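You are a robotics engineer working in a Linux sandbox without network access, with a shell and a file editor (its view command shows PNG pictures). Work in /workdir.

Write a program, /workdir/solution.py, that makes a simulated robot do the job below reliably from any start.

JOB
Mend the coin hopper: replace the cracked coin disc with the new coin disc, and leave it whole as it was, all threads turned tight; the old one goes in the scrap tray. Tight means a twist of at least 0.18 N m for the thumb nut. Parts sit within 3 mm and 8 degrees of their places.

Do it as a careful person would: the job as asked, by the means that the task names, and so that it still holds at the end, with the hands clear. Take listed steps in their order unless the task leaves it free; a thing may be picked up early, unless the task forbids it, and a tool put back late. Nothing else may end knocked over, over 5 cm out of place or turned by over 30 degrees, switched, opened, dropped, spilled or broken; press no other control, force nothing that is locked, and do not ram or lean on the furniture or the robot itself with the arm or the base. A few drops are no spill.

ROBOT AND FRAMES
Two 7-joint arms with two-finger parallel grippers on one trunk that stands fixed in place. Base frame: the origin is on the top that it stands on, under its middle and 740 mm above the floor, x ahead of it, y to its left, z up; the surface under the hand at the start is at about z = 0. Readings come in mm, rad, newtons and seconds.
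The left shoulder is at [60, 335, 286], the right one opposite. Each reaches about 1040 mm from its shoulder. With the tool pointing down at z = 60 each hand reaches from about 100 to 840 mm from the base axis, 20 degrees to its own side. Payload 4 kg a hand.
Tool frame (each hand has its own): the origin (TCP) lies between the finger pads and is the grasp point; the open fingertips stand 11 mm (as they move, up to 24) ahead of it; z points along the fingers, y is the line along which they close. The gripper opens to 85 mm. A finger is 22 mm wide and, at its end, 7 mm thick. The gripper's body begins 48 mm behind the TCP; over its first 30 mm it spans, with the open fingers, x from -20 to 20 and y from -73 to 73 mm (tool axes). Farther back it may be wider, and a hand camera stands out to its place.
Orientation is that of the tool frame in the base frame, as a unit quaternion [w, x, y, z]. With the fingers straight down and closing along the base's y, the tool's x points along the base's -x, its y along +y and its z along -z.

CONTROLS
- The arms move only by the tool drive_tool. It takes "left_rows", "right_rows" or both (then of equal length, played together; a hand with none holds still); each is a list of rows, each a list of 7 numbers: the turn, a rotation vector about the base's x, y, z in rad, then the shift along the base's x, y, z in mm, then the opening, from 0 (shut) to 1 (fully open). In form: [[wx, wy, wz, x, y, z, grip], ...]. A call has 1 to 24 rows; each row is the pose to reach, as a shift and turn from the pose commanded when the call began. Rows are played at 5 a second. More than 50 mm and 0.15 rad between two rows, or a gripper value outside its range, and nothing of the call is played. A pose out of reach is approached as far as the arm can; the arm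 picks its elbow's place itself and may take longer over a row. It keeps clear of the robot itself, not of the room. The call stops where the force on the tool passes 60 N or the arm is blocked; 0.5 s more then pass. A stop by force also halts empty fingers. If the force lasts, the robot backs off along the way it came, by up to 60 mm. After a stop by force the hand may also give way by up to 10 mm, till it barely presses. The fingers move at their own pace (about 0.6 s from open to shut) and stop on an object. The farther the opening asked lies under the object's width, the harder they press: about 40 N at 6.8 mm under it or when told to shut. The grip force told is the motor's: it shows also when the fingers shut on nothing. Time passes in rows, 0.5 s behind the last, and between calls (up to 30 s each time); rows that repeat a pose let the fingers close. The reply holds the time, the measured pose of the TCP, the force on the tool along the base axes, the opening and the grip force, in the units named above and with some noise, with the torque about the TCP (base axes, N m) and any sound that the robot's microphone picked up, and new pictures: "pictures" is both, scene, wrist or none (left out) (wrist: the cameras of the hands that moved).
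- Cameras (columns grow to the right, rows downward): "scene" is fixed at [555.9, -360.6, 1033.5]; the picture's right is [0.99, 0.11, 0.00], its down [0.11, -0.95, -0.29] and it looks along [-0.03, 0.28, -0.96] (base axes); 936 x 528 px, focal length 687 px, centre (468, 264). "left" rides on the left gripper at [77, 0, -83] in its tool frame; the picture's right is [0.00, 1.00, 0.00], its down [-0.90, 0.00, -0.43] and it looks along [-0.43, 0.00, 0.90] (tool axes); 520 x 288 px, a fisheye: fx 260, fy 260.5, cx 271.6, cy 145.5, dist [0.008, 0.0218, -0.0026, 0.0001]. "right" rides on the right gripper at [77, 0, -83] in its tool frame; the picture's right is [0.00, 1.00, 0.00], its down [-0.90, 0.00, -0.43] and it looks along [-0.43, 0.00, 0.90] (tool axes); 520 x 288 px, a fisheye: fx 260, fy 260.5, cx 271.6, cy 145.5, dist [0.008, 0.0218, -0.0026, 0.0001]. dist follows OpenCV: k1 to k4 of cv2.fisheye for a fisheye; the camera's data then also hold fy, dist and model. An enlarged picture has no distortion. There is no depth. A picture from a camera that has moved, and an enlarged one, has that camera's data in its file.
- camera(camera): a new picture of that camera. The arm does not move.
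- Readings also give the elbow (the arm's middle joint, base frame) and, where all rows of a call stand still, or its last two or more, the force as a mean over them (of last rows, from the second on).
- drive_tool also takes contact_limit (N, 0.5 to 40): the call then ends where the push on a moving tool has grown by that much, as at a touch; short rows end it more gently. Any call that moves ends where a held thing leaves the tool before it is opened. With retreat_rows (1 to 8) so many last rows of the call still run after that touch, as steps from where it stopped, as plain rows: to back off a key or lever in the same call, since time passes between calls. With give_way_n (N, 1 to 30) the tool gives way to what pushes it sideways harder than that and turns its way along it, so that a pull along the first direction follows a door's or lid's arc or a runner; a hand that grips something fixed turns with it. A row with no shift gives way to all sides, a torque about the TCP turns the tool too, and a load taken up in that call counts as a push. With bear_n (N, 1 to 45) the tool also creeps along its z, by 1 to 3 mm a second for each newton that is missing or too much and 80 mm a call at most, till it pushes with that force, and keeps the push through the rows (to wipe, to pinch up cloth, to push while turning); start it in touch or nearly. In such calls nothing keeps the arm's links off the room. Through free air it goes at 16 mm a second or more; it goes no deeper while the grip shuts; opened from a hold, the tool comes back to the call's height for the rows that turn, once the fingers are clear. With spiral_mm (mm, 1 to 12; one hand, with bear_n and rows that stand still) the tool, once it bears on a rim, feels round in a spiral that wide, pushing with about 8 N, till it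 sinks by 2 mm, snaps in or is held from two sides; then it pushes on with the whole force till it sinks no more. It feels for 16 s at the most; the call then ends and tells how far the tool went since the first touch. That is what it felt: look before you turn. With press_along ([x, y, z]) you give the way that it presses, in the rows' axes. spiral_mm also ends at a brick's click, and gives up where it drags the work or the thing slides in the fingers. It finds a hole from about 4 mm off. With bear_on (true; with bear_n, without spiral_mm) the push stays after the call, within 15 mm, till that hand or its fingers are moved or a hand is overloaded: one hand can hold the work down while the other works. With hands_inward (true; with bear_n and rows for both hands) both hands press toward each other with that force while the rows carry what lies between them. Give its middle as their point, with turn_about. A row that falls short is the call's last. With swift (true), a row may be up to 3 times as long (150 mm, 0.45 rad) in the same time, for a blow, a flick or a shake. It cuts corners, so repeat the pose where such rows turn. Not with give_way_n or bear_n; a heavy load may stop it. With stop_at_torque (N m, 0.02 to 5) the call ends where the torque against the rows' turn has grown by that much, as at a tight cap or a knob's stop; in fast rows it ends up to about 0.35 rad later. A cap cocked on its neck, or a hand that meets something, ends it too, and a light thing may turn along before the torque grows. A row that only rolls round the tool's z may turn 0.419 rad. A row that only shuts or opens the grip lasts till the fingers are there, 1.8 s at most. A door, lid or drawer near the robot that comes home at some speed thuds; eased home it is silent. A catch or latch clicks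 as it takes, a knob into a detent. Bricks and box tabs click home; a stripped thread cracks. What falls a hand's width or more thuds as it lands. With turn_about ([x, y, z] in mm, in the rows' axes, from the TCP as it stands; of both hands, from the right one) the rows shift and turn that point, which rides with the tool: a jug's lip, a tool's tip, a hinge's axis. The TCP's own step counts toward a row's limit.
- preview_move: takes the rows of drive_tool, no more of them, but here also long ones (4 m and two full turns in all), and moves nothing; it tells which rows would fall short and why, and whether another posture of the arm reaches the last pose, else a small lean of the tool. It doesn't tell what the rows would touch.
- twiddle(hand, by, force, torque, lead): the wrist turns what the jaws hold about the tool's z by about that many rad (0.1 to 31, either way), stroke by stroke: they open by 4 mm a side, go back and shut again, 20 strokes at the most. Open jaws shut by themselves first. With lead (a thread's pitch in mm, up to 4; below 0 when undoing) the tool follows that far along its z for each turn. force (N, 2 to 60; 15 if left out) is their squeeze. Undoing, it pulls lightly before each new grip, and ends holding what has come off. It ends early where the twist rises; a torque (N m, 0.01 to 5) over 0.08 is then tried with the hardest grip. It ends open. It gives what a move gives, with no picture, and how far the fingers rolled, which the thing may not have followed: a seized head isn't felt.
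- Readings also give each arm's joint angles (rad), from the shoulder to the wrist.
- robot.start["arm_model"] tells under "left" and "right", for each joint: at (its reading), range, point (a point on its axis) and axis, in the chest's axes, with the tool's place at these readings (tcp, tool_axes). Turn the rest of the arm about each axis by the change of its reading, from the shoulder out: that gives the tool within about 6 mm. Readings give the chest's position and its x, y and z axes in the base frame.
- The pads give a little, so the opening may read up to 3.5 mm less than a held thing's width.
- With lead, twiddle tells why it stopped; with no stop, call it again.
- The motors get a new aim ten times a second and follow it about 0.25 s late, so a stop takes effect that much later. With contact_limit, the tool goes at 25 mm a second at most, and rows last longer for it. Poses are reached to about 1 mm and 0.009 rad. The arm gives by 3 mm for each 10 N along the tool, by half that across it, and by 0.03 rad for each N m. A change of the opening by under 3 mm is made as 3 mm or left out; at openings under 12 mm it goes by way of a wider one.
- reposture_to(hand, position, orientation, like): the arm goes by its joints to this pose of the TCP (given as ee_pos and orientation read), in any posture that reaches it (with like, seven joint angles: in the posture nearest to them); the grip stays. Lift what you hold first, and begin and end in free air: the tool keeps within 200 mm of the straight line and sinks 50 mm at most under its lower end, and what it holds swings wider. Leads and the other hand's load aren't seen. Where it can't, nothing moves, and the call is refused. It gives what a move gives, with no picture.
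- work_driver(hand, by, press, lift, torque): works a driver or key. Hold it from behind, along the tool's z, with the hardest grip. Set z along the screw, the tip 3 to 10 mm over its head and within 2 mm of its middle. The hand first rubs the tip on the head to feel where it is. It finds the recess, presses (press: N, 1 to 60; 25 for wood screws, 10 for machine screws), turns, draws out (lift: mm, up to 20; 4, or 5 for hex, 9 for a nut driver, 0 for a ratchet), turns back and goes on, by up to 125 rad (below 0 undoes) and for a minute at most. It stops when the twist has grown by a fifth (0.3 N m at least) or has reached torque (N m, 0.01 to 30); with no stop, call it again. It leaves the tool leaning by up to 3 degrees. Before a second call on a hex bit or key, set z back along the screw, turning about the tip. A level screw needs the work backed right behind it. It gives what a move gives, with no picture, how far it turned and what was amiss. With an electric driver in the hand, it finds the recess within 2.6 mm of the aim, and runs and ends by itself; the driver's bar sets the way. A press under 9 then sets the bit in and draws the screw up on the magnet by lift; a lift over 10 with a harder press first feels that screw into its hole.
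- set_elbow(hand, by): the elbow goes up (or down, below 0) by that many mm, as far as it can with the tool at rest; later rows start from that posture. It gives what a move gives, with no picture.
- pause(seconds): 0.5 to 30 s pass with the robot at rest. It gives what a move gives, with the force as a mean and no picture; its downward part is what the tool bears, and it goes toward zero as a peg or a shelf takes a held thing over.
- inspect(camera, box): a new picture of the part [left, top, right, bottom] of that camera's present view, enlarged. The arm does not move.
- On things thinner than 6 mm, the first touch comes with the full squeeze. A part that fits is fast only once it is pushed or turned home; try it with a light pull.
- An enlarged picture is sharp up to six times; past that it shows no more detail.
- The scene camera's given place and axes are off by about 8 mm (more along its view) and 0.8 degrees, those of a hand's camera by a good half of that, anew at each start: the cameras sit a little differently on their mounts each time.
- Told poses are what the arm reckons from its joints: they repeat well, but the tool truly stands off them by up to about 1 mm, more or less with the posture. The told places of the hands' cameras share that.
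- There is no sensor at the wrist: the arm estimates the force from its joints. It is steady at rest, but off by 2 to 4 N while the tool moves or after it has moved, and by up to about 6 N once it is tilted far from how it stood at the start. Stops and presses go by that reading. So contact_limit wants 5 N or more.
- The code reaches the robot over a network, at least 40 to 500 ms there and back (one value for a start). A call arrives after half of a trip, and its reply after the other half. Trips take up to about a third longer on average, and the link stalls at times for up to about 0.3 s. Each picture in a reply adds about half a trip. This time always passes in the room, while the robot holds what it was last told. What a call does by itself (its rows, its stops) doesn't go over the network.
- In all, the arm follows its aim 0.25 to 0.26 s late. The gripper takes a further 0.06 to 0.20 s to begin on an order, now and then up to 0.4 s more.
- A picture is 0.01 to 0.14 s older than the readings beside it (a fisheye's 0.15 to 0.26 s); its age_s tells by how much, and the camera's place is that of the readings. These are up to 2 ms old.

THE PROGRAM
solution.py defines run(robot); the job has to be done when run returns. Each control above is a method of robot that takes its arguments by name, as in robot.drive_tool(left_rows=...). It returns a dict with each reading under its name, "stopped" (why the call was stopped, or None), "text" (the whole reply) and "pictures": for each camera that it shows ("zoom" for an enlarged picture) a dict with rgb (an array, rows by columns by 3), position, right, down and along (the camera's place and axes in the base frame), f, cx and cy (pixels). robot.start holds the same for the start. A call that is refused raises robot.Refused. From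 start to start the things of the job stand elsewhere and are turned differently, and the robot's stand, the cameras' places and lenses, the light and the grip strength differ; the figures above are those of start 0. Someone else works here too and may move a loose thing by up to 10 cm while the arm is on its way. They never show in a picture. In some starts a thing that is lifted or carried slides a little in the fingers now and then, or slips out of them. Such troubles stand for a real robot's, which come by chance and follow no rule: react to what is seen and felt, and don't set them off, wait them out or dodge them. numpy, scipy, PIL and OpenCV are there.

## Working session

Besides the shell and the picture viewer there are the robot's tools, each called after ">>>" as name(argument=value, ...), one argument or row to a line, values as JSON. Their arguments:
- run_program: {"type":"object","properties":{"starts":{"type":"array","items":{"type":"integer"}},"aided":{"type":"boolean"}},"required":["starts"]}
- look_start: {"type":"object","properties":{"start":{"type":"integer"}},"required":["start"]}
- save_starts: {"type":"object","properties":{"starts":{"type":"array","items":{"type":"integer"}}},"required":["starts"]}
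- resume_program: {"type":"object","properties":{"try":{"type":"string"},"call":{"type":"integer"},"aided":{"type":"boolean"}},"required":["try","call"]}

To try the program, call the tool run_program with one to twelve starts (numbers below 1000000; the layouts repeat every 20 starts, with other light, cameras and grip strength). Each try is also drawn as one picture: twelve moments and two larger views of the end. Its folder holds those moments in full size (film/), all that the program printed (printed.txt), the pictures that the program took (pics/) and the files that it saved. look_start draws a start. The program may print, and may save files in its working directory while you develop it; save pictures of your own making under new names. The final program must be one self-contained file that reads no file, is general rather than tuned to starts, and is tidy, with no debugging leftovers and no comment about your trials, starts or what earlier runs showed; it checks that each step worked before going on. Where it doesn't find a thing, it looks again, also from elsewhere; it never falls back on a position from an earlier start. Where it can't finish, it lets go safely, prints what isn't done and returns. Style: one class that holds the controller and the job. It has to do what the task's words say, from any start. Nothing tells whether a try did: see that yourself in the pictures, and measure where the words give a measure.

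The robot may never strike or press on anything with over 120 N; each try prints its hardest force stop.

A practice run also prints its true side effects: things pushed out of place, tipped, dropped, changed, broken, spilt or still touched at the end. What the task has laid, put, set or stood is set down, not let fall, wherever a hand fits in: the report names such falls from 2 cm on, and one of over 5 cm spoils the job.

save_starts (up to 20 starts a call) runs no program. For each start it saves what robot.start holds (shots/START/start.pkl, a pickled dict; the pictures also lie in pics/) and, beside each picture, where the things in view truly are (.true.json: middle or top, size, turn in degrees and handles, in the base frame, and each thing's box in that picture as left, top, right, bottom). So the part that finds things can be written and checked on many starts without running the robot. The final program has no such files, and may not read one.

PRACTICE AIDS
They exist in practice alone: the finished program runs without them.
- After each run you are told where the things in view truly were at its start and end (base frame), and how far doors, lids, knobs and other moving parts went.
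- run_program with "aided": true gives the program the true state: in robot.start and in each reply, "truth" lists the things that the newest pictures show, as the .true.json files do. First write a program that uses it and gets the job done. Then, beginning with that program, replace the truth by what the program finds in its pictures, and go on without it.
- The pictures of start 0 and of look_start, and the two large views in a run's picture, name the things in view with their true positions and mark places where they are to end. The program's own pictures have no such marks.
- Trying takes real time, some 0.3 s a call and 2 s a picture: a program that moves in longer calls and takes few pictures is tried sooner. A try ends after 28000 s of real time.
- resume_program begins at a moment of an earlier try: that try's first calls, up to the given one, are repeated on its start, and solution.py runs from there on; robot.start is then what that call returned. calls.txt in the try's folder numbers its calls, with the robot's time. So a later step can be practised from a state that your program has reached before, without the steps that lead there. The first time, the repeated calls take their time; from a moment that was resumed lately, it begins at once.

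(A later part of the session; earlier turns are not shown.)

```bash
cd /workdir && cat src/50_job.py
```

```text
class HopperRepair:
    """Holds the controller, what is known of the bench, and the steps of the job."""

    def __init__(self, robot):
        self.robot = robot
        self.things = make_things()
        self.trunk = trunk_solids()
        self.cameras = {name: Record(lens=make_view(picture), correction=ORIGIN)
                        for name, picture in robot.start["pictures"].items()}
        self.arms = {name: Record(name=name, shoulder=np.array(place, float), held=None, hold=None,
                                  opening=FULL_OPENING, calibrated=False)
                     for name, place in SHOULDER.items()}
        self.read(robot.start)
        for arm in self.arms.values():
            arm.mount = inv(arm.pose) @ self.cameras[arm.name].lens.told
        self.main = None
        self.scene_sighting = None

    # ------------------------------------------------------------ the job

    def run(self):
        things = self.things
        nuts = (things.first_nut, things.second_nut)
        steps = [("find the hopper", self.survey), ("calibrate the hand camera", self.prepare),
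                 ("find the new disc and the tray", self.find_spares)]
        steps += [(f"take off the {part.name}", self.take_off, part)
                  for part in (*nuts, things.bowl, things.cap, things.stirrer)]
        steps += [("lay the cracked disc in the scrap tray", self.scrap_old_disc)]
        steps += [(f"fit the {part.name}", self.put_on, part)
                  for part in (things.new, things.stirrer, things.cap, things.bowl, *nuts)]
        steps += [("clear the hands", self.withdraw)]
        for index, (title, step, *arguments) in enumerate(steps):
            try:
                self.attempt(title, step, arguments)
            except (RuntimeError, self.robot.Refused) as trouble:
                self.let_go()
                print(f"Stopped: {trouble}. Not done:", "; ".join(s[0] for s in steps[index:]))
                return
        print("The hopper is mended.")

    def attempt(self, title, step, arguments):
        for number in range(7):
            try:
                if number:
                    self.recover()
                step(*arguments)
                print(f"Done: {title}.")
                return
            except InterruptedError as trouble:
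                print(f"Trouble: {trouble}.")
        raise RuntimeError(f"too many tries to {title}")

    def survey(self):
        """Find the hopper and the leaflet, which also tells on which side the wall is."""
        hopper, leaflet = self.things.hopper, self.things.leaflet
        for roll in (None, 2.4, 0.8, -0.8, -2.4):
            for arm in self.arms.values() if roll else ():
                self.draw_in(arm, roll)
            for camera in ("scene", *self.arms):
                view = self.picture(camera)
                if hopper.pose is None:
                    self.spot(hopper, camera, view, grid(600, 3) + (400, 0, 0))
                if hopper.pose is not None and self.spot_leaflet(camera, view):
                    if carry(inv(hopper.pose), leaflet.pose[:3, 3])[1] < 0:
                        hopper.pose = hopper.pose @ frame(yaw=TURN / 2)
                    self.note_seats()
                    return
        raise RuntimeError("the hopper or its leaflet can't be found")

    def note_seats(self):
        things = self.things
        offsets = {things.first_nut.name: STUD, things.second_nut.name: -STUD}
        for part in self.parts():
            part.seat = things.hopper.pose @ frame((offsets.get(part.name, 0), 0, SEAT[part.kind]))
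            if part is not things.new:
                part.pose, part.seated = part.seat, True

    def prepare(self):
        """Choose the arm for the hopper, and set the cameras right by what it measures there."""
        things = self.things
        if self.main is None:
            view = self.picture("scene")
            for thing in (things.new, things.tray):
                self.spot(thing, "scene", view, self.bench_places(thing))
            self.main = min(self.arms.values(), key=self.unfitness)
        before = things.hopper.pose
        self.park(self.other(self.main))
        self.calibrate(self.main, things.hopper)
        self.note_seats()
        if things.hopper.seen_by == "scene":
            slip, scene = things.hopper.pose @ inv(before), self.cameras["scene"]
            scene.correction = inv(scene.lens.told) @ slip @ scene.lens.told @ scene.correction
            for thing in (things.leaflet, things.new, things.tray):
                if thing.seen_by == "scene":
                    thing.pose = slip @ thing.pose

    def unfitness(self, arm):
        """How badly an arm is placed for the whole job."""
        things = self.things
        cost = sum(self.stroke_plan(arm, nut)[1] for nut in (things.first_nut, things.second_nut))
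        for thing, penalty in ((things.new, 8), (things.tray, 4)):
            if thing.pose is not None:
                poses = upright_poses(arm, [thing.pose[:3, 3] + 80 * UP], np.arange(-2.4, 2.5, 0.8))
                cost += min(penalty, self.costs(arm, poses).min())
        return cost

    def find_spares(self):
        for thing in (self.things.new, self.things.tray):
            if thing.pose is None:
                self.find(thing)

    def take_off(self, part):
        if part.seated:
            if part.kind == "nut":
                self.unscrew(part)
            else:
                self.take(part, [self.main])
            self.set_aside(self.main, self.main)

    def scrap_old_disc(self):
        old, tray = self.things.old, self.things.tray
        while not self.lies_in_tray(old):
            arms = [self.main] if old.seated else self.arms.values()
            arm = self.take(old, arms, TILTS, self.tray_places())
            if arm is None and not old.seated:
                raise RuntimeError("the scrap tray is out of reach")
            if arm is None:
                self.set_aside(self.take(old, [self.main]), self.other(self.main))
                continue
            self.bring_over(arm, self.tray_places(), 45)
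            before = tray.pose
            if not self.measure(tray, arm.name, 30):
                self.set_aside(arm, arm)
                self.find(tray)
                continue
            if gap(before, tray.pose) > 12:
                self.bring_over(arm, self.tray_places(), 45)
            self.set_down(arm, self.best_place(arm, self.tray_places()))

    def tray_places(self):
        return [self.things.tray.pose @ frame(shift + TRAY_FLOOR * UP, yaw)
                for shift in grid(8, 8) for yaw in np.arange(18) * TURN / 18]

    def lies_in_tray(self, part):
        place = carry(inv(self.things.tray.pose), part.pose[:3, 3])
        return not part.seated and np.abs(place[:2]).max() < 25

    def put_on(self, part):
        arm = self.main
        seats = [part.seat @ frame(yaw=k * TURN / 4) for k in range(4 if part.kind == "disc" else 1)]
        while not part.seated:
            if self.take(part, [arm], (0,), [] if part.kind == "nut" else seats) is None:
                fetcher = self.take(part, self.arms.values(), TILTS)
                if fetcher is None:
                    raise RuntimeError(f"the {part.name} is out of reach")
                self.set_aside(fetcher, arm)
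            elif part.kind == "nut":
                self.start_nut(part)
            else:
                self.slide_on(part, seats)
        if part.kind == "nut":
            self.tighten(part)
        self.check_seated(part)

    def withdraw(self):
        self.travel(self.main, self.vantage(self.main, self.things.hopper.pose[:3, 3], 260))

    # ------------------------------------------------------------ fitting parts

    def slide_on(self, part, seats):
        """Lower a held part over the spindle or the studs till it sits."""
        arm = self.main
        entry = self.entry_height(part)
        seat = self.bring_over(arm, seats, entry + 12)
        self.check_hold(arm, 0.2)
        self.enter(arm, seat, entry)
        if part.kind == "cap":
            self.snap_home(arm, seat)
        part.seated = True
        self.release(arm)

    def entry_height(self, part):
        """How far over its seat a part is free of what it sits on."""
        top = {"nut": STUD_TOP, "bowl": SEAT["cap"] + 19}.get(part.kind, PIN_TOP)
        return top - SEAT[part.kind]

    def enter(self, arm, seat, entry):
        """Lower the held part onto its seat; where it hangs up, feel round for the way in."""
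        goal = seat @ inv(arm.hold)
        first_touch = STUD_TOP - SEAT["bowl"] if arm.held.kind == "bowl" else entry
        self.settle(arm, raised(goal, entry + 4))
        self.settle(arm, raised(goal, first_touch + 4))
        slack = 3.5 if arm.held.kind == "cap" else 2
        for limit in (7, 12):
            self.slide(arm, raised(goal, -3), 4, contact_limit=limit)
            if (arm.pose - goal)[2, 3] < slack:
                return
        self.play(arm, [arm.pose] * 2, bear_n=10, spiral_mm=4, press_along=[0, 0, -1])
        if (arm.pose - goal)[2, 3] > slack:
            raise InterruptedError(f"the {arm.held.name} doesn't go down onto its seat")

    def snap_home(self, arm, seat):
        goal = seat @ inv(arm.hold)
        for force in (15, 27, 40, 40):
            reply = self.slide(arm, raised(goal, -3 - 0.35 * force), 2, contact_limit=force)
            if "snap" in reply["text"]:
                return
        raise InterruptedError("the cap doesn't snap home")

    def check_seated(self, part):
        arm = self.main
        if gap(arm.pose, part.seat) > 170:
            self.travel(arm, self.vantage(arm, part.seat[:3, 3], 110))
        part.pose = part.seat
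        if not self.measure(part, arm.name, 3, LOOSE):
            part.pose, part.seated = None, False
            raise InterruptedError(f"the {part.name} isn't seen on its seat")
        if gap(part.pose, part.seat) > 2.2 or lean_of(part.pose) > 0.07:
            part.seated = part.kind == "nut"
            raise InterruptedError(f"the {part.name} doesn't sit right")

    # ------------------------------------------------------------ the thumb nuts

    def stroke_plan(self, arm, nut):
        """How far the hand may roll either way on a nut, and the cost; rolling swings the elbow."""
        plans = []
        for half in (1.6, 1.0):
            poses = upright_poses(arm, [nut.seat[:3, 3] + 36 * UP], np.linspace(-half, half, 13))
            swing = 0.25 + 0.35 * half
            cost = self.costs(arm, poses, nut.opening, (-swing, swing), skip=self.assembly()).max()
            plans.append((half, cost + 3 / half))
        return min(plans, key=lambda plan: plan[1])

    def grip_on_stud(self, nut, roll):
        return upright_poses(self.main, [nut.pose[:3, 3] + (nut.tips + FINGERTIP) * UP], [roll])[0]

    def stroke(self, arm, angle, opening, sink=None):
        """Set the jaws, then roll about the upright; shut jaws follow the thread's lead."""
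        arm.opening = opening
        count = math.ceil(abs(angle) / 0.4)
        rise = PITCH * angle / TURN if sink is None else -sink
        shares = [0, *np.arange(1, count + 1) / count, 1]
        return self.drive(arm, [[0, 0, angle * share, 0, 0, rise * share] for share in shares])

    def swing_back(self, arm, nut, roll):
        """Let go of a nut on its stud and roll the open hand round it."""
        self.stroke(arm, roll - self.coordinates(arm)[3], nut.opening, 0)
        self.settle(arm, self.grip_on_stud(nut, roll), 0.7)

    def holds_fast(self, arm):
        """Pull lightly at what the hand grips."""
        start = arm.pose
        pulled = self.slide(arm, raised(start, 7), 2.5, contact_limit=9)["stopped"]
        if pulled:
            self.slide(arm, start)
        return bool(pulled)

    def reach_for_nut(self, nut):
        """Bring the open fingers round a nut on its stud, with the hand midway in its roll."""
        arm = self.main
        self.travel(arm, raised(self.grip_on_stud(nut, 0), HOVER), nut.opening)
        if not self.measure(nut, arm.name, 4, LOOSE):
            raise InterruptedError(f"the {nut.name} isn't seen on its stud")
        nut.seat = frame((*nut.pose[:2, 3], SEAT["nut"]))
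        nut.pose = raised(nut.seat, max(0, nut.pose[2, 3] - SEAT["nut"] - 0.6))
        self.descend(arm, self.grip_on_stud(nut, 0))

    def unscrew(self, nut):
        arm = self.main
        half = self.stroke_plan(arm, nut)[0]
        self.reach_for_nut(nut)
        while True:
            self.swing_back(arm, nut, -half)
            self.stroke(arm, 2 * half, 0)
            self.check_grip(arm, nut)
            nut.pose = raised(nut.pose, PITCH * 2 * half / TURN)
            turns = (nut.pose - nut.seat)[2, 3] / PITCH
            if turns > THREAD_TURNS - 0.3 and not self.holds_fast(arm):
                break
            if turns > THREAD_TURNS + 2:
                raise InterruptedError(f"the {nut.name} doesn't come off")
        arm.held, arm.hold, nut.seated = nut, inv(grip_on(nut, 0, 0, 1)), False
        self.slide(arm, raised(arm.pose, 14))

    def start_nut(self, nut):
        """Set a held nut on its stud and turn it till the thread has taken."""
        arm = self.main
        half = self.stroke_plan(arm, nut)[0]
        rest = nut.seat[:3, 3] + THREAD_TURNS * PITCH * UP
        tool = upright_poses(arm, [rest], [0])[0]
        self.bring_over(arm, [frame(rest, yaw_of(tool @ arm.hold))], 24)
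        self.stroke(arm, half, 0, 0)
        self.check_hold(arm, 0.05)
        self.enter(arm, frame(rest, yaw_of(arm.pose @ arm.hold)), STUD_TOP - rest[2])
        for _ in range(3):
            self.stroke(arm, -2 * half, 0, 1 + PITCH * 2 * half / TURN)
            if self.holds_fast(arm):
                nut.pose, nut.seated, arm.held = frame(rest - UP * PITCH * half / TURN), True, None
                return
            self.slide(arm, raised(arm.pose, -10), 3, contact_limit=7)
            self.stroke(arm, 2 * half, 0, 0)
        raise InterruptedError(f"the thread of the {nut.name} doesn't take")

    def tighten(self, nut):
        """Run a nut down with a light grip, then turn it on till it resists hard enough."""
        arm = self.main
        half = self.stroke_plan(arm, nut)[0]
        if gap(arm.pose, self.grip_on_stud(nut, 0)) > 6:
            self.reach_for_nut(nut)
        self.swing_back(arm, nut, half)
        for _ in range(math.ceil((THREAD_TURNS + 2) * TURN / (2 * half))):
            self.stroke(arm, -2 * half, nut.width - 5)
            self.check_grip(arm, nut)
            nut.pose = raised(nut.seat, max(0, (nut.pose - nut.seat)[2, 3] - PITCH * 2 * half / TURN))
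            low = (nut.pose - nut.seat)[2, 3] < 1.2 * PITCH
            if low and self.twist_borne(arm, nut) > 0.6 * TIGHT:
                break
            self.swing_back(arm, nut, half)
        self.swing_back(arm, nut, 0.5)
        for _ in range(8):
            self.stroke(arm, -0.2, 0)
            if self.twist_borne(arm, nut) > 1.6 * TIGHT:
< truncated lines 325-588 >
...et, self.things.hopper
        fits = [fit(view, leaflet.shape, pose, LYING, 7) for yaw in (0, TURN / 2)
                for pose in search(view, leaflet.shape,
                                   turned_copies(leaflet.shape, hopper.pose @ frame(yaw=yaw)
                                                 @ frame((0, 170, 0)), 0.4), grid(200, 5), 5)]
        best = max(fits, key=lambda result: result.share * result.shown)
        if best.share > 0.5 and best.shown > 0.4:
            leaflet.pose, leaflet.seen_by = best.pose, camera
        return leaflet.pose is not None

    def bench_places(self, thing):
        """Where on the bench a thing could lie, beside all that is known to be there."""
        places = self.on_bench(grid(750, 3), 0)
        others = [thing, *self.assembly()[1:]]
        return places[distance(self.solids(others), places + 8 * UP) > 6]

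    def on_bench(self, offsets, margin):
        within = ((offsets[:, :2] > BENCH[0] + margin) & (offsets[:, :2] < BENCH[1] - margin)).all(1)
        return carry(self.things.hopper.pose, offsets[within])

    def find(self, thing):
        """Search the bench for a thing: from where the hand is, from the scene, then from above."""
        arm, hopper = self.main, self.things.hopper
        places = self.bench_places(thing)
        posts = self.on_bench(grid(500, 220), 120)
        last = (hopper.pose if thing.pose is None else thing.pose)[:3, 3] * (1, 1, 0)
        posts = [None, last, *posts[np.argsort(norm(posts - last, axis=1))]]
        for number, post in enumerate(posts):
            if post is not None:
                pose = self.vantage(arm, post, 240)
                if pose is None:
                    continue
                self.make_way(arm, pose)
                self.travel(arm, pose, FULL_OPENING)
            for camera in (arm.name, "scene") if number < 4 else (arm.name,):
                if self.spot(thing, camera, self.picture(camera), places):
                    return
        raise RuntimeError(f"the {thing.name} can't be found")

    def vantage(self, arm, point, height, rolls=np.arange(-2.4, 2.5, 0.8), aside=0):
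        """A pose from which the hand camera has a good view of a point, if there is one."""
        points = [point + offset + UP * height * share
                  for offset in grid(200, 40) for share in (1, 0.8, 1.25)]
        poses = upright_poses(arm, points, rolls)
        seen = np.array([carry(inv(pose), point) for pose in poses])
        ahead, across = ((seen[:, :2] - (77, 0)) / (seen[:, 2:] + 83)).T
        costs = ((ahead + 0.3) / 0.22) ** 2 + ((across - aside) / 0.2) ** 2 \
            + 8 * np.abs(seen[:, 2] / height - 1) + self.costs(arm, poses, FULL_OPENING)
        costs[(ahead > -0.08) | (ahead < -0.95) | (np.abs(across) > 0.85)] = np.inf
        return poses[costs.argmin()] if np.isfinite(costs.min()) else None

    def calibrate(self, arm, thing):
        """Find how the hand camera truly sits, from views of one thing with the hand rolled round."""
        camera, sightings = self.cameras[arm.name], []
        way = -1 if self.coordinates(arm)[3] < 0 else 1
        views = ((2.2, 1.0, 0.15), (0.75, 0.65, -0.15), (-0.75, 1.0, -0.15), (-2.2, 0.65, 0.15))
        for roll, share, aside in views:
            pose = self.vantage(arm, thing.pose[:3, 3] + UP * thing.shape.height * 0.7, 170 * share,
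                                way * roll + np.array([0, -0.35, 0.35]), aside)
            if pose is None:
                continue
            self.make_way(arm, pose)
            self.travel(arm, pose, FULL_OPENING)
            view, found = self.sight(thing, arm.name, thing.pose, 16 if sightings else 50, LOOSE)
            if found:
                sightings.append((view.told, inv(view.pose) @ found.pose))
                camera.correction, thing.pose, misfit = solve_hand_eye(sightings, thing.pose, thing.shape)
        if len(sightings) < 2 or misfit > 6:
            raise InterruptedError(f"the views of the {thing.name} are too few or don't agree")
        arm.calibrated = True

    # ------------------------------------------------------------ keeping clear

    def parts(self):
        return [thing for thing in vars(self.things).values() if thing.width]

    def assembly(self):
        return [self.things.hopper] + [part for part in self.parts() if part.seated]

    def other(self, arm):
        return self.arms["left" if arm.name == "right" else "right"]

    def solids(self, skip=()):
        """All that stands on the bench, but for what is skipped or held."""
        skip = [thing.name for thing in (*skip, *(arm.held for arm in self.arms.values())) if thing]
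        solids = self.trunk + [placed(solid, thing.pose) for thing in vars(self.things).values()
                               if thing.pose is not None and thing.name not in skip
                               for solid in thing.bulk]
        if self.things.leaflet.pose is not None:
            wall = BENCH[1, 1]
            solids.append(block(self.things.hopper.pose, (-1500, wall, 0), (1500, wall + 500, 1000)))
        return solids

    def arm_solids(self, arm):
        wrist = carry(arm.pose, (0, 0, -HAND))
        return [rod(arm.shoulder, arm.elbow, 52), rod(arm.elbow, wrist, 52)] \
            + [block(arm.pose, ball[:3], ball[:3], ball[3]) for ball in hand_balls(arm.width)]

    def clearance(self, arm, poses, solids, opening, swings=(-0.5, 0.5), load=()):
        """The room round each ball of arm, hand and load; fingers and load need less of it."""
        middles, radii = body_balls(arm, poses, opening, swings, load)
        room = distance(solids, middles) - radii
        return np.where(radii > 20, np.minimum(room, middles[..., 2] - radii + 10), 1.6 * room)

    def costs(self, arm, poses, opening=36, swings=(-0.5, 0.5), skip=()):
        """How awkward poses are: cramped, near the end of the reach or far rolled."""
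        reach = reach_left(arm, poses)
        costs = np.full(len(poses), np.inf)
        if (reach > 0).any():
            poses = poses[reach > 0]
            room = self.clearance(arm, poses, self.solids(skip), opening, swings).min(1)
            rolls = coordinates_of(arm, poses)[:, 3]
            costs[reach > 0] = np.where(room > 2, (np.maximum(0, 45 - room) / 9) ** 2, np.inf) \
                + (np.maximum(0, 45 - reach[reach > 0]) / 18) ** 2 + (rolls / 2) ** 2
        return costs

    def make_way(self, arm, pose):
        """Have the other arm keep away from a pose that this one is to take."""
        other = self.other(arm)
        room = self.clearance(arm, np.array([pose, raised(pose, 100)]), self.arm_solids(other), 60)
        if other.pose[2, 3] < 350 or room.min() < 50:
            self.park(other, pose)

    def park(self, arm, *busy):
        """Lift an arm out of the way of the other's work on the hopper and at other poses."""
        other, things = self.other(arm), self.things
        places = [thing.pose[:3, 3] * (1, 1, 0) + 150 * UP
                  for thing in (things.first_nut, things.second_nut, things.new, things.tray)
                  if thing.pose is not None]
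        work = np.array([*upright_poses(other, places, [0]), *busy])
        work = body_balls(other, work, 60, (-0.9, 0.9))[0].reshape(-1, 3)
        roll = np.clip(self.coordinates(arm)[3], -2.6, 2.6)
        poses = poses_at(arm, np.array([(bearing, radius, 400, roll, 0, 0)
                                        for bearing in np.arange(-1.5, 1.55, 0.1)
                                        for radius in (240, 290, 360)]))
        middles = body_balls(arm, poses, arm.opening, (0,))[0]
        apart = norm(middles[:, :, None] - work, axis=-1).min((1, 2))
        costs = self.costs(arm, poses, arm.opening, elbow_swing(arm)[0] + np.array([-0.1, 0.1])) \
            + (np.maximum(0, 300 - apart) / 40) ** 2 \
            + norm(poses[:, :3, 3] - arm.pose[:3, 3], axis=1) / 200
        for pose in poses[costs.argsort()][:np.isfinite(costs).sum()]:
            if self.route(arm, pose, arm.width)[0]:
                return self.travel(arm, pose)
        raise InterruptedError(f"the {arm.name} arm can't make way")

    def draw_in(self, arm, roll):
        """Lift a hand and draw it in towards its shoulder, which is safe on an unknown bench."""
        now = self.coordinates(arm)
        high = np.array([now[0], min(now[1], 540), 410, *now[3:]])
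        self.follow(arm, leg_poses(arm, now, high))
        self.follow(arm, leg_poses(arm, high, np.array([now[0], 300, 410, roll, 0, 0])), rest=2)

    # ------------------------------------------------------------ moving

    def coordinates(self, arm):
        """The hand's present coordinates; the last joint tells how far round it has rolled."""
        now = coordinates_of(arm, arm.pose[None])[0]
        joint = arm.joints[6] * (1 if arm.name == "right" else -1)
        now[3] = joint + wrap(now[3] - joint)
        return now

    def travel(self, arm, goal, opening=None):
        """Go to a pose through free air; the jaws open only on the last leg of the way."""
        opening = arm.opening if opening is None else opening
        legs, most_roll = self.route(arm, goal, max(arm.width, opening))
        if legs is None:
            raise InterruptedError("there is no clear way for the arm")
        arm.opening = min(opening, arm.opening)
        for leg in legs[:-1]:
            self.follow(arm, leg, most_roll)
        arm.opening = opening
        self.follow(arm, legs[-1], most_roll, rest=2)

    def route(self, arm, goal, opening):
        """The legs of the lowest way that has room enough, and how far the hand may roll at once."""
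        solids = self.solids() + self.arm_solids(self.other(arm))
        load = carry(arm.hold, outline(arm.held)) if arm.held else ()

        def room(poses, swing):
            return np.c_[self.clearance(arm, poses, solids, opening, (-swing, swing), load),
                         20 * reach_left(arm, poses) + 30].min(0)

        ends = np.array([arm.pose, goal])
        needed, wanted = np.minimum(2, room(ends, 0.1) - 5), np.minimum(25, room(ends, 0.5) - 2)
        best, least_lack = (None, None), np.inf
        for corners in self.ways(self.coordinates(arm), coordinates_of(arm, goal[None])[0]):
            legs = [leg_poses(arm, *pair) for pair in zip(corners, corners[1:])
                    if np.abs(np.subtract(*pair) * (400, 1, 1, 100, 100, 100)).max() > 0.3]
            poses = np.vstack([[arm.pose], *legs, [goal]])
            poses = np.vstack([poses, (poses[1:] + poses[:-1]) / 2])
            lack = (wanted - room(poses, 0.5)).max()
            if lack < least_lack - 3 and (room(poses, 0.1) > needed).all():
                best = legs or [[goal]], 1.4 if (room(poses, 1.1) > wanted).all() else 0.55
                least_lack = lack
            if least_lack < 0:
                break
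        return best

    @staticmethod
    def ways(start, end):
        """Ways between two sets of hand coordinates, as their corners: straight, then ever higher."""
        def lifted(place, height):
            farthest = math.sqrt(max(722 ** 2 - (height + HAND - 286) ** 2, 0))
            radius = min(place[1], farthest + HAND * math.sin(norm(place[4:])))
            return place if height <= place[2] else np.r_[place[0], radius, height, place[3:]]

        yield [start, end]
        low = max(start[2], end[2])
        for height in [low] + [height for height in (110, 140, 165, 200, 250, 320, 380) if height > low]:
            first, last = lifted(start, height), lifted(end, height)
            yield [start, first, last, end]
            for detour in (-70, 70, -150, 150):
                aside = np.array([0, detour, 0, 0, 0, 0])
                yield [start, first, lifted((first + last) / 2 + aside, height + 1), last, end]
            for across, outward, _ in grid(25, 25) if height in (165, 250) else ():
                clear = start + (across / start[1], outward, 0, -across / start[1], 0, 0)
                yield [start, clear, lifted(clear, height), last, end]

    def follow(self, arm, poses, most_roll=0.55, rest=0):
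        """Pass through poses, raising the elbow again wherever rolling the hand has swung it."""
        batch = []
        for number, pose in enumerate(poses, 1):
            batch.append(pose)
            rolled = wrap(coordinates_of(arm, pose[None])[0, 3] - self.coordinates(arm)[3])
            if number == len(poses) or len(batch) == 20 or abs(rolled) > most_roll:
                self.play(arm, batch + [pose] * rest * (number == len(poses)))
                self.raise_elbow(arm)
                batch = []

    def raise_elbow(self, arm):
        for _ in range(2):
            angle, radius = elbow_swing(arm)
            if abs(angle) > max(0.25, 45 / radius):
                self.read(self.robot.set_elbow(hand=arm.name, by=300))

    def slide(self, arm, goal, step=42, rest=0, **options):
        """Go straight to a pose."""
        count = math.ceil(max(gap(arm.pose, goal) / step, norm(turn_between(arm.pose, goal)) / 0.13))
        count = min(max(count, 1), 24 - rest)
        poses = between(arm.pose, goal, np.arange(1, count + 1) / count)
        return self.play(arm, poses + [goal] * rest, **options)

    def settle(self, arm, goal, tolerance=0.3):
        """Go to a pose close by, and correct what the arm falls short."""
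        for _ in range(3):
            if gap(arm.pose, goal) > tolerance or norm(turn_between(arm.pose, goal)) > tolerance / 60:
                self.slide(arm, goal, 12, rest=2)

    def set_jaws(self, arm, opening):
        arm.opening = opening
        self.drive(arm, [[0] * 6])

    def play(self, arm, poses, **options):
        return self.drive(arm, [[*turn_between(arm.pose, pose), *(pose - arm.pose)[:3, 3]]
                                for pose in poses], **options)

    def drive(self, arm, rows, **options):
        """Play rows, and notice a lost part or a stop that wasn't asked for."""
        rows = [[*map(float, row), arm.opening / FULL_OPENING] for row in rows]
        reply = self.read(self.robot.drive_tool(**{f"{arm.name}_rows": rows}, **options))
        part = arm.held
        if part is not None and arm.width < max(2, part.width - 8):
            arm.held, part.pose = None, None
            raise InterruptedError(f"the {part.name} slipped out of the fingers")
        if reply["stopped"] and not options:
            raise InterruptedError(reply["stopped"])
        return reply

    def read(self, reply):
        for name, arm in self.arms.items():
            w, x, y, z = reply[f"{name}_orientation"]
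            arm.pose = motion([*reply[f"{name}_ee_pos"], *Rotation.from_quat([x, y, z, w]).as_rotvec()])
            arm.width, arm.torque = reply[f"{name}_grip_width"], reply[f"{name}_torque"]
            arm.joints, arm.elbow = reply[f"{name}_joint angles"], np.array(reply[f"{name}_elbow"])
        return reply


def run(robot):
    HopperRepair(robot).run()
```

```bash
cd /workdir && sed -n 312,595p src/50_job.py
```

```text
        self.swing_back(arm, nut, half)
        for _ in range(math.ceil((THREAD_TURNS + 2) * TURN / (2 * half))):
            self.stroke(arm, -2 * half, nut.width - 5)
            self.check_grip(arm, nut)
            nut.pose = raised(nut.seat, max(0, (nut.pose - nut.seat)[2, 3] - PITCH * 2 * half / TURN))
            low = (nut.pose - nut.seat)[2, 3] < 1.2 * PITCH
            if low and self.twist_borne(arm, nut) > 0.6 * TIGHT:
                break
            self.swing_back(arm, nut, half)
        self.swing_back(arm, nut, 0.5)
        for _ in range(8):
            self.stroke(arm, -0.2, 0)
            if self.twist_borne(arm, nut) > 1.6 * TIGHT:
                self.slide(arm, raised(arm.pose, HOVER))
                return
        raise InterruptedError(f"the {nut.name} doesn't get tight")

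    def twist_borne(self, arm, nut):
        """The twist with which a nut resists the gripping hand: the torque that goes on opening."""
        self.read(self.robot.pause(seconds=0.8))
        gripping = arm.torque[2]
        self.set_jaws(arm, nut.opening)
        self.read(self.robot.pause(seconds=0.6))
        return gripping - arm.torque[2]

    # ------------------------------------------------------------ picking and placing

    def take(self, part, arms, tilts=(0,), places=()):
        """Pick a part up so that it can be put at one of the places; gives the arm, if any can."""
        for _ in range(6):
            arm, grip = self.choose_grip(part, arms, tilts, places)
            if arm is None:
                return None
            expected = part.pose
            self.make_way(arm, expected @ grip)
            if not arm.calibrated:
                self.calibrate(arm, part)
            self.travel(arm, raised(part.pose @ grip, HOVER), part.opening)
            if not self.measure(part, arm.name, 3 if part.seated else 14):
                if part.seated:
                    raise InterruptedError(f"the {part.name} isn't seen on the hopper")
                self.find(part)
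            elif gap(expected, part.pose) < 10 and norm(turn_between(expected, part.pose)) < 0.2:
                break
        else:
            raise InterruptedError(f"the {part.name} isn't where it was seen")
        self.descend(arm, part.pose @ grip)
        self.set_jaws(arm, 0)
        self.check_grip(arm, part)
        arm.held, arm.hold = part, inv(arm.pose) @ part.pose
        if part.seated:
            self.lift_off(arm, part)
        else:
            self.slide(arm, raised(arm.pose, 42 if self.lies_in_tray(part) else 25), 20)
        return arm

    def lift_off(self, arm, part):
        """Draw a part straight up from the hopper, noting exactly where it sat."""
        if part.kind != "bowl":
            for mate in (self.things.new, self.things.old, self.things.stirrer, self.things.cap):
                if part is self.things.cap or mate is part:
                    mate.seat = frame((*part.pose[:2, 3], SEAT[mate.kind]), yaw_of(mate.seat))
        start = arm.pose
        self.slide(arm, raised(start, 18), 4)
        part.seated = False
        self.slide(arm, raised(start, self.entry_height(part) + 14), 14)
        self.check_hold(arm, 0.6)

    def choose_grip(self, part, arms, tilts, places):
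        best = (np.inf, None, None)
        skip = self.assembly() if part.seated else [part]
        for arm in arms:
            for tilt in tilts:
                grips = np.array([grip_on(part, spin, tilt, side) for spin in part.spins
                                  for side in ((1, -1) if part.aside else (1,))])
                lift = self.entry_height(part) + 14 if part.seated else 0
                costs = self.dip_costs(arm, part.pose @ grips, part.opening, skip, max(HOVER, lift))
                costs += 30 * abs(tilt) + 12 * (arm is not self.main)
                if costs.min() >= best[0]:
                    continue
                if len(places) > 4:
                    costs += self.place_costs(arm, part, inv(grips[0]), places).min()
                elif places:
                    costs += [self.place_costs(arm, part, inv(grip), places).min() for grip in grips]
                if costs.min() < best[0]:
                    best = (costs.min(), arm, grips[costs.argmin()])
        return best[1:]

    def place_costs(self, arm, part, hold, places):
        on_hopper = places[0][2, 3] > 30
        skip = [part, *self.assembly()] if on_hopper else [part]
        lift = self.entry_height(part) + 12 if on_hopper else 0
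        return self.dip_costs(arm, np.array(places) @ inv(hold), part.opening, skip, max(HOVER, lift))

    def dip_costs(self, arm, poses, opening, skip, lift):
        """The cost of coming straight down to each of some poses."""
        return np.maximum(self.costs(arm, poses, opening, skip=skip),
                          self.costs(arm, raised(poses, lift), opening, skip=skip))

    def best_place(self, arm, places, extra=0):
        costs = self.place_costs(arm, arm.held, arm.hold, places) + extra
        rolls = coordinates_of(arm, np.array(places) @ inv(arm.hold))[:, 3]
        costs += 0.5 * np.abs(rolls - self.coordinates(arm)[3])
        if not np.isfinite(costs.min()):
            raise InterruptedError(f"the {arm.held.name} can't be put down as it is held")
        return places[costs.argmin()]

    def bring_over(self, arm, places, height):
        place = self.best_place(arm, places)
        self.make_way(arm, place @ inv(arm.hold))
        self.travel(arm, raised(place @ inv(arm.hold), height))
        return place

    def set_aside(self, arm, taker):
        """Set the held part down on a free place of the bench, in easy reach of the next taker."""
        part, hopper = arm.held, self.things.hopper
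        points = self.on_bench(grid(500, 30), part.shape.radius + 50)
        solids = self.solids([part]) + [placed(block(ORIGIN, (-63, -63, 0), (63, 63, 35)),
                                               self.things.tray.pose)]
        away = norm(points - hopper.pose[:3, 3], axis=1) / 60
        for worker in (arm, taker):
            radius = norm((points - worker.shoulder)[:, :2], axis=1)
            away += (np.maximum(0, np.abs(radius - 490) - 120) / 40) ** 2
        roomy = distance(solids, points + 10 * UP) > min(part.shape.radius, 52) + 40
        order = np.argsort(np.where(roomy, away, np.inf))[:min(60, roomy.sum())]
        heading = yaw_of(arm.pose @ arm.hold) - self.coordinates(arm)[[0, 3]].sum()
        places = [frame(point, heading + math.atan2(*(point - arm.shoulder)[1::-1]) + roll)
                  for point in points[order] for roll in np.arange(-2.4, 2.5, 0.6)]
        room = distance(solids, np.array([carry(place, outline(part)) for place in places])).min(1)
        extra = np.repeat(away[order], 9) + (np.maximum(0, 60 - room) / 12) ** 2
        place = self.best_place(arm, places, np.where(room > 25, extra, np.inf))
        self.bring_over(arm, [place], 25)
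        self.set_down(arm, place)

    def set_down(self, arm, place):
        part = arm.held
        self.check_hold(arm, 0.6)
        goal = place @ inv(arm.hold)
        self.slide(arm, raised(goal, 9), 12, contact_limit=9)
        for depth, limit in ((4, 6), (8, 9)):
            touched = self.slide(arm, raised(goal, -depth), 4, contact_limit=limit)["stopped"]
            if touched and (arm.pose - goal)[2, 3] < 3:
                break
        else:
            raise InterruptedError(f"the {part.name} doesn't come to rest where it should")
        self.release(arm)
        part.pose = frame((*part.pose[:2, 3], place[2, 3]), yaw_of(part.pose))
        if not self.measure(part, arm.name, 8):
            self.find(part)

    def release(self, arm):
        part, arm.held = arm.held, None
        part.pose = arm.pose @ arm.hold
        self.set_jaws(arm, part.opening)
        self.slide(arm, raised(arm.pose, HOVER), 22, rest=2)

    def descend(self, arm, goal):
        """Bring the open fingers down round a part, feeling for anything in the way."""
        self.slide(arm, raised(goal, 28), rest=1)
        for limit in (8, 12):
            if not self.slide(arm, goal, 5, contact_limit=limit)["stopped"]:
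                return self.settle(arm, goal, 0.6)
        raise InterruptedError("the fingers met something on their way down")

    def check_grip(self, arm, part):
        if not part.width - 3 < arm.width < part.width + 3:
            raise InterruptedError(f"the fingers aren't on the {part.name} as they should be")

    def check_hold(self, arm, most_lean):
        """Measure how the held part lies in the fingers."""
        part = arm.held
        view = self.zoom(arm.name, arm.pose @ arm.hold, part, 6)
        tool = view.told @ inv(arm.mount)
        freedom = (2, 2, 3, 0.03, 0.03, 0.1 if part.shape.period else 1e-5)
        found = fit(view, part.shape, tool @ arm.hold, freedom, 2)
        if found.share < 0.6:
            pivots = [tool @ frame((0, 0, 18)) @ motion([0, 0, 0, 0, angle, 0]) @ frame((0, 0, -18))
                      @ arm.hold for angle in np.arange(-0.6, 0.61, 0.1)]
            poses = [turned for pose in pivots for turned in turned_copies(part.shape, pose, 0.2)]
            offsets = grid(12, 1.5)[:, [0, 2, 1]] @ tool[:3, :3].T
            found = max([found] + [fit(view, part.shape, pose, freedom, 2)
                                   for pose in search(view, part.shape, poses, offsets, 1.5)],
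                        key=lambda result: result.share)
        if found.share < 0.45:
            raise InterruptedError(f"the {part.name} isn't seen in the fingers")
        slid = gap(arm.hold, inv(tool) @ found.pose)
        arm.hold = inv(tool) @ found.pose
        if lean_of(found.pose) > most_lean or (most_lean < 0.1 and slid > 3):
            raise InterruptedError(f"the {part.name} has slid in the fingers")

    # ------------------------------------------------------------ troubles

    def recover(self):
        """Free the hands, and find whatever has gone astray."""
        for arm in self.arms.values():
            if arm.held is None and arm.opening < 30:
                self.set_jaws(arm, 35)
            if arm.pose[2, 3] < 160:
                self.slide(arm, raised(arm.pose, min(60, 165 - arm.pose[2, 3])), 15)
            if arm.held is not None:
                self.set_aside(arm, self.main)
        for part in self.parts() if self.main else ():
            if part.pose is None and part is not self.things.new:
                self.find(part)

    def let_go(self):
        """End safely: nothing held, and the hands lifted clear."""
        for action in (self.recover, self.withdraw) if self.main else ():
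            try:
                action()
            except (InterruptedError, RuntimeError, self.robot.Refused) as trouble:
                print(f"Trouble: {trouble}.")

    # ------------------------------------------------------------ looking

    def picture(self, camera):
        reply = self.robot.camera(camera=camera)
        return self.view_of(camera, reply["pictures"][camera])

    def view_of(self, camera, picture):
        view = make_view(picture, self.cameras[camera].correction)
        if camera in self.arms:
            arm = self.arms[camera]
            view.hidden = finger_blocks(view.told @ inv(arm.mount), arm.width)
        return view

    def zoom(self, camera, pose, thing, margin):
        """An enlarged picture of a thing at a pose, or None if that lies out of the camera's view."""
        lens = self.cameras[camera].lens
        told = self.arms[camera].pose @ self.arms[camera].mount if camera in self.arms else lens.told
        points = carry(pose, thing.shape.edges[::3, :3])
        points = (points[:, None] + margin * np.vstack([np.eye(3), -np.eye(3)])).reshape(-1, 3)
        pixels = project(lens, points, told @ self.cameras[camera].correction)
        if inside(lens, pixels).mean() < 0.4:
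            return None
        size = np.array(lens.rgb.shape[1::-1])
        box = np.r_[np.maximum(pixels.min(0) - 3, 0), np.minimum(pixels.max(0) + 4, size - 1)]
        reply = self.robot.inspect(camera=camera, box=[int(value) for value in box])
        return self.view_of(camera, reply["pictures"]["zoom"])

    def sight(self, thing, camera, pose, reach, freedom=LYING):
        """A close look for a thing within some reach of a pose: the view and the fit, if good."""
        view, shape = self.zoom(camera, pose, thing, reach + 3), thing.shape
        if view is None:
            return None, None
        for arm in self.arms.values():
            if arm.held is not None:
                view.hidden += [placed(solid, arm.pose @ arm.hold) for solid in arm.held.bulk]
        freedom = (*freedom[:5], freedom[5] if shape.period else 1e-5)
        step = max(min(shape.step, 2), 1.5 / pixels_per_mm(view, pose[:3, 3]))
        heights = (-6, 0, 6) if freedom[2] > 1 else (0,)
        poses = [raised(turned, height) for height in heights
                 for turned in turned_copies(shape, pose, reach / min(shape.radius, 100))]
        found = max((fit(view, shape, start, freedom, 1.3 * step)
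                     for start in search(view, shape, poses, grid(reach, step), step)),
                    key=lambda result: result.share)
        return view, found if found.share > 0.55 and found.shown > 0.25 else None

    def measure(self, thing, camera, reach, freedom=LYING):
        found = self.sight(thing, camera, thing.pose, reach, freedom)[1]
        if found:
            thing.pose = found.pose
        return found is not None

    def spot(self, thing, camera, view, places):
        """Look for a thing among places in a wide picture, and make sure of it in a close one."""
        shape, step = thing.shape, max(3, thing.shape.step)
        poses = turned_copies(shape, frame(yaw=0 if thing.pose is None else yaw_of(thing.pose)))
        for pose in search(view, shape, poses, coloured_places(view, shape, places), step, 3, 40):
            found = self.sight(thing, camera, pose, 9)[1]
            if found:
                thing.pose, thing.seen_by = found.pose, camera
                return True
        return False

    def spot_leaflet(self, camera, view):
        leaflet, hopper = self.things.leaflet, self.things.hopper
        fits = [fit(view, leaflet.shape, pose, LYING, 7) for yaw in (0, TURN / 2)
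                for pose in search(view, leaflet.shape,
                                   turned_copies(leaflet.shape, hopper.pose @ frame(yaw=yaw)
                                                 @ frame((0, 170, 0)), 0.4), grid(200, 5), 5)]
        best = max(fits, key=lambda result: result.share * result.shown)
        if best.share > 0.5 and best.shown > 0.4:
            leaflet.pose, leaflet.seen_by = best.pose, camera
```

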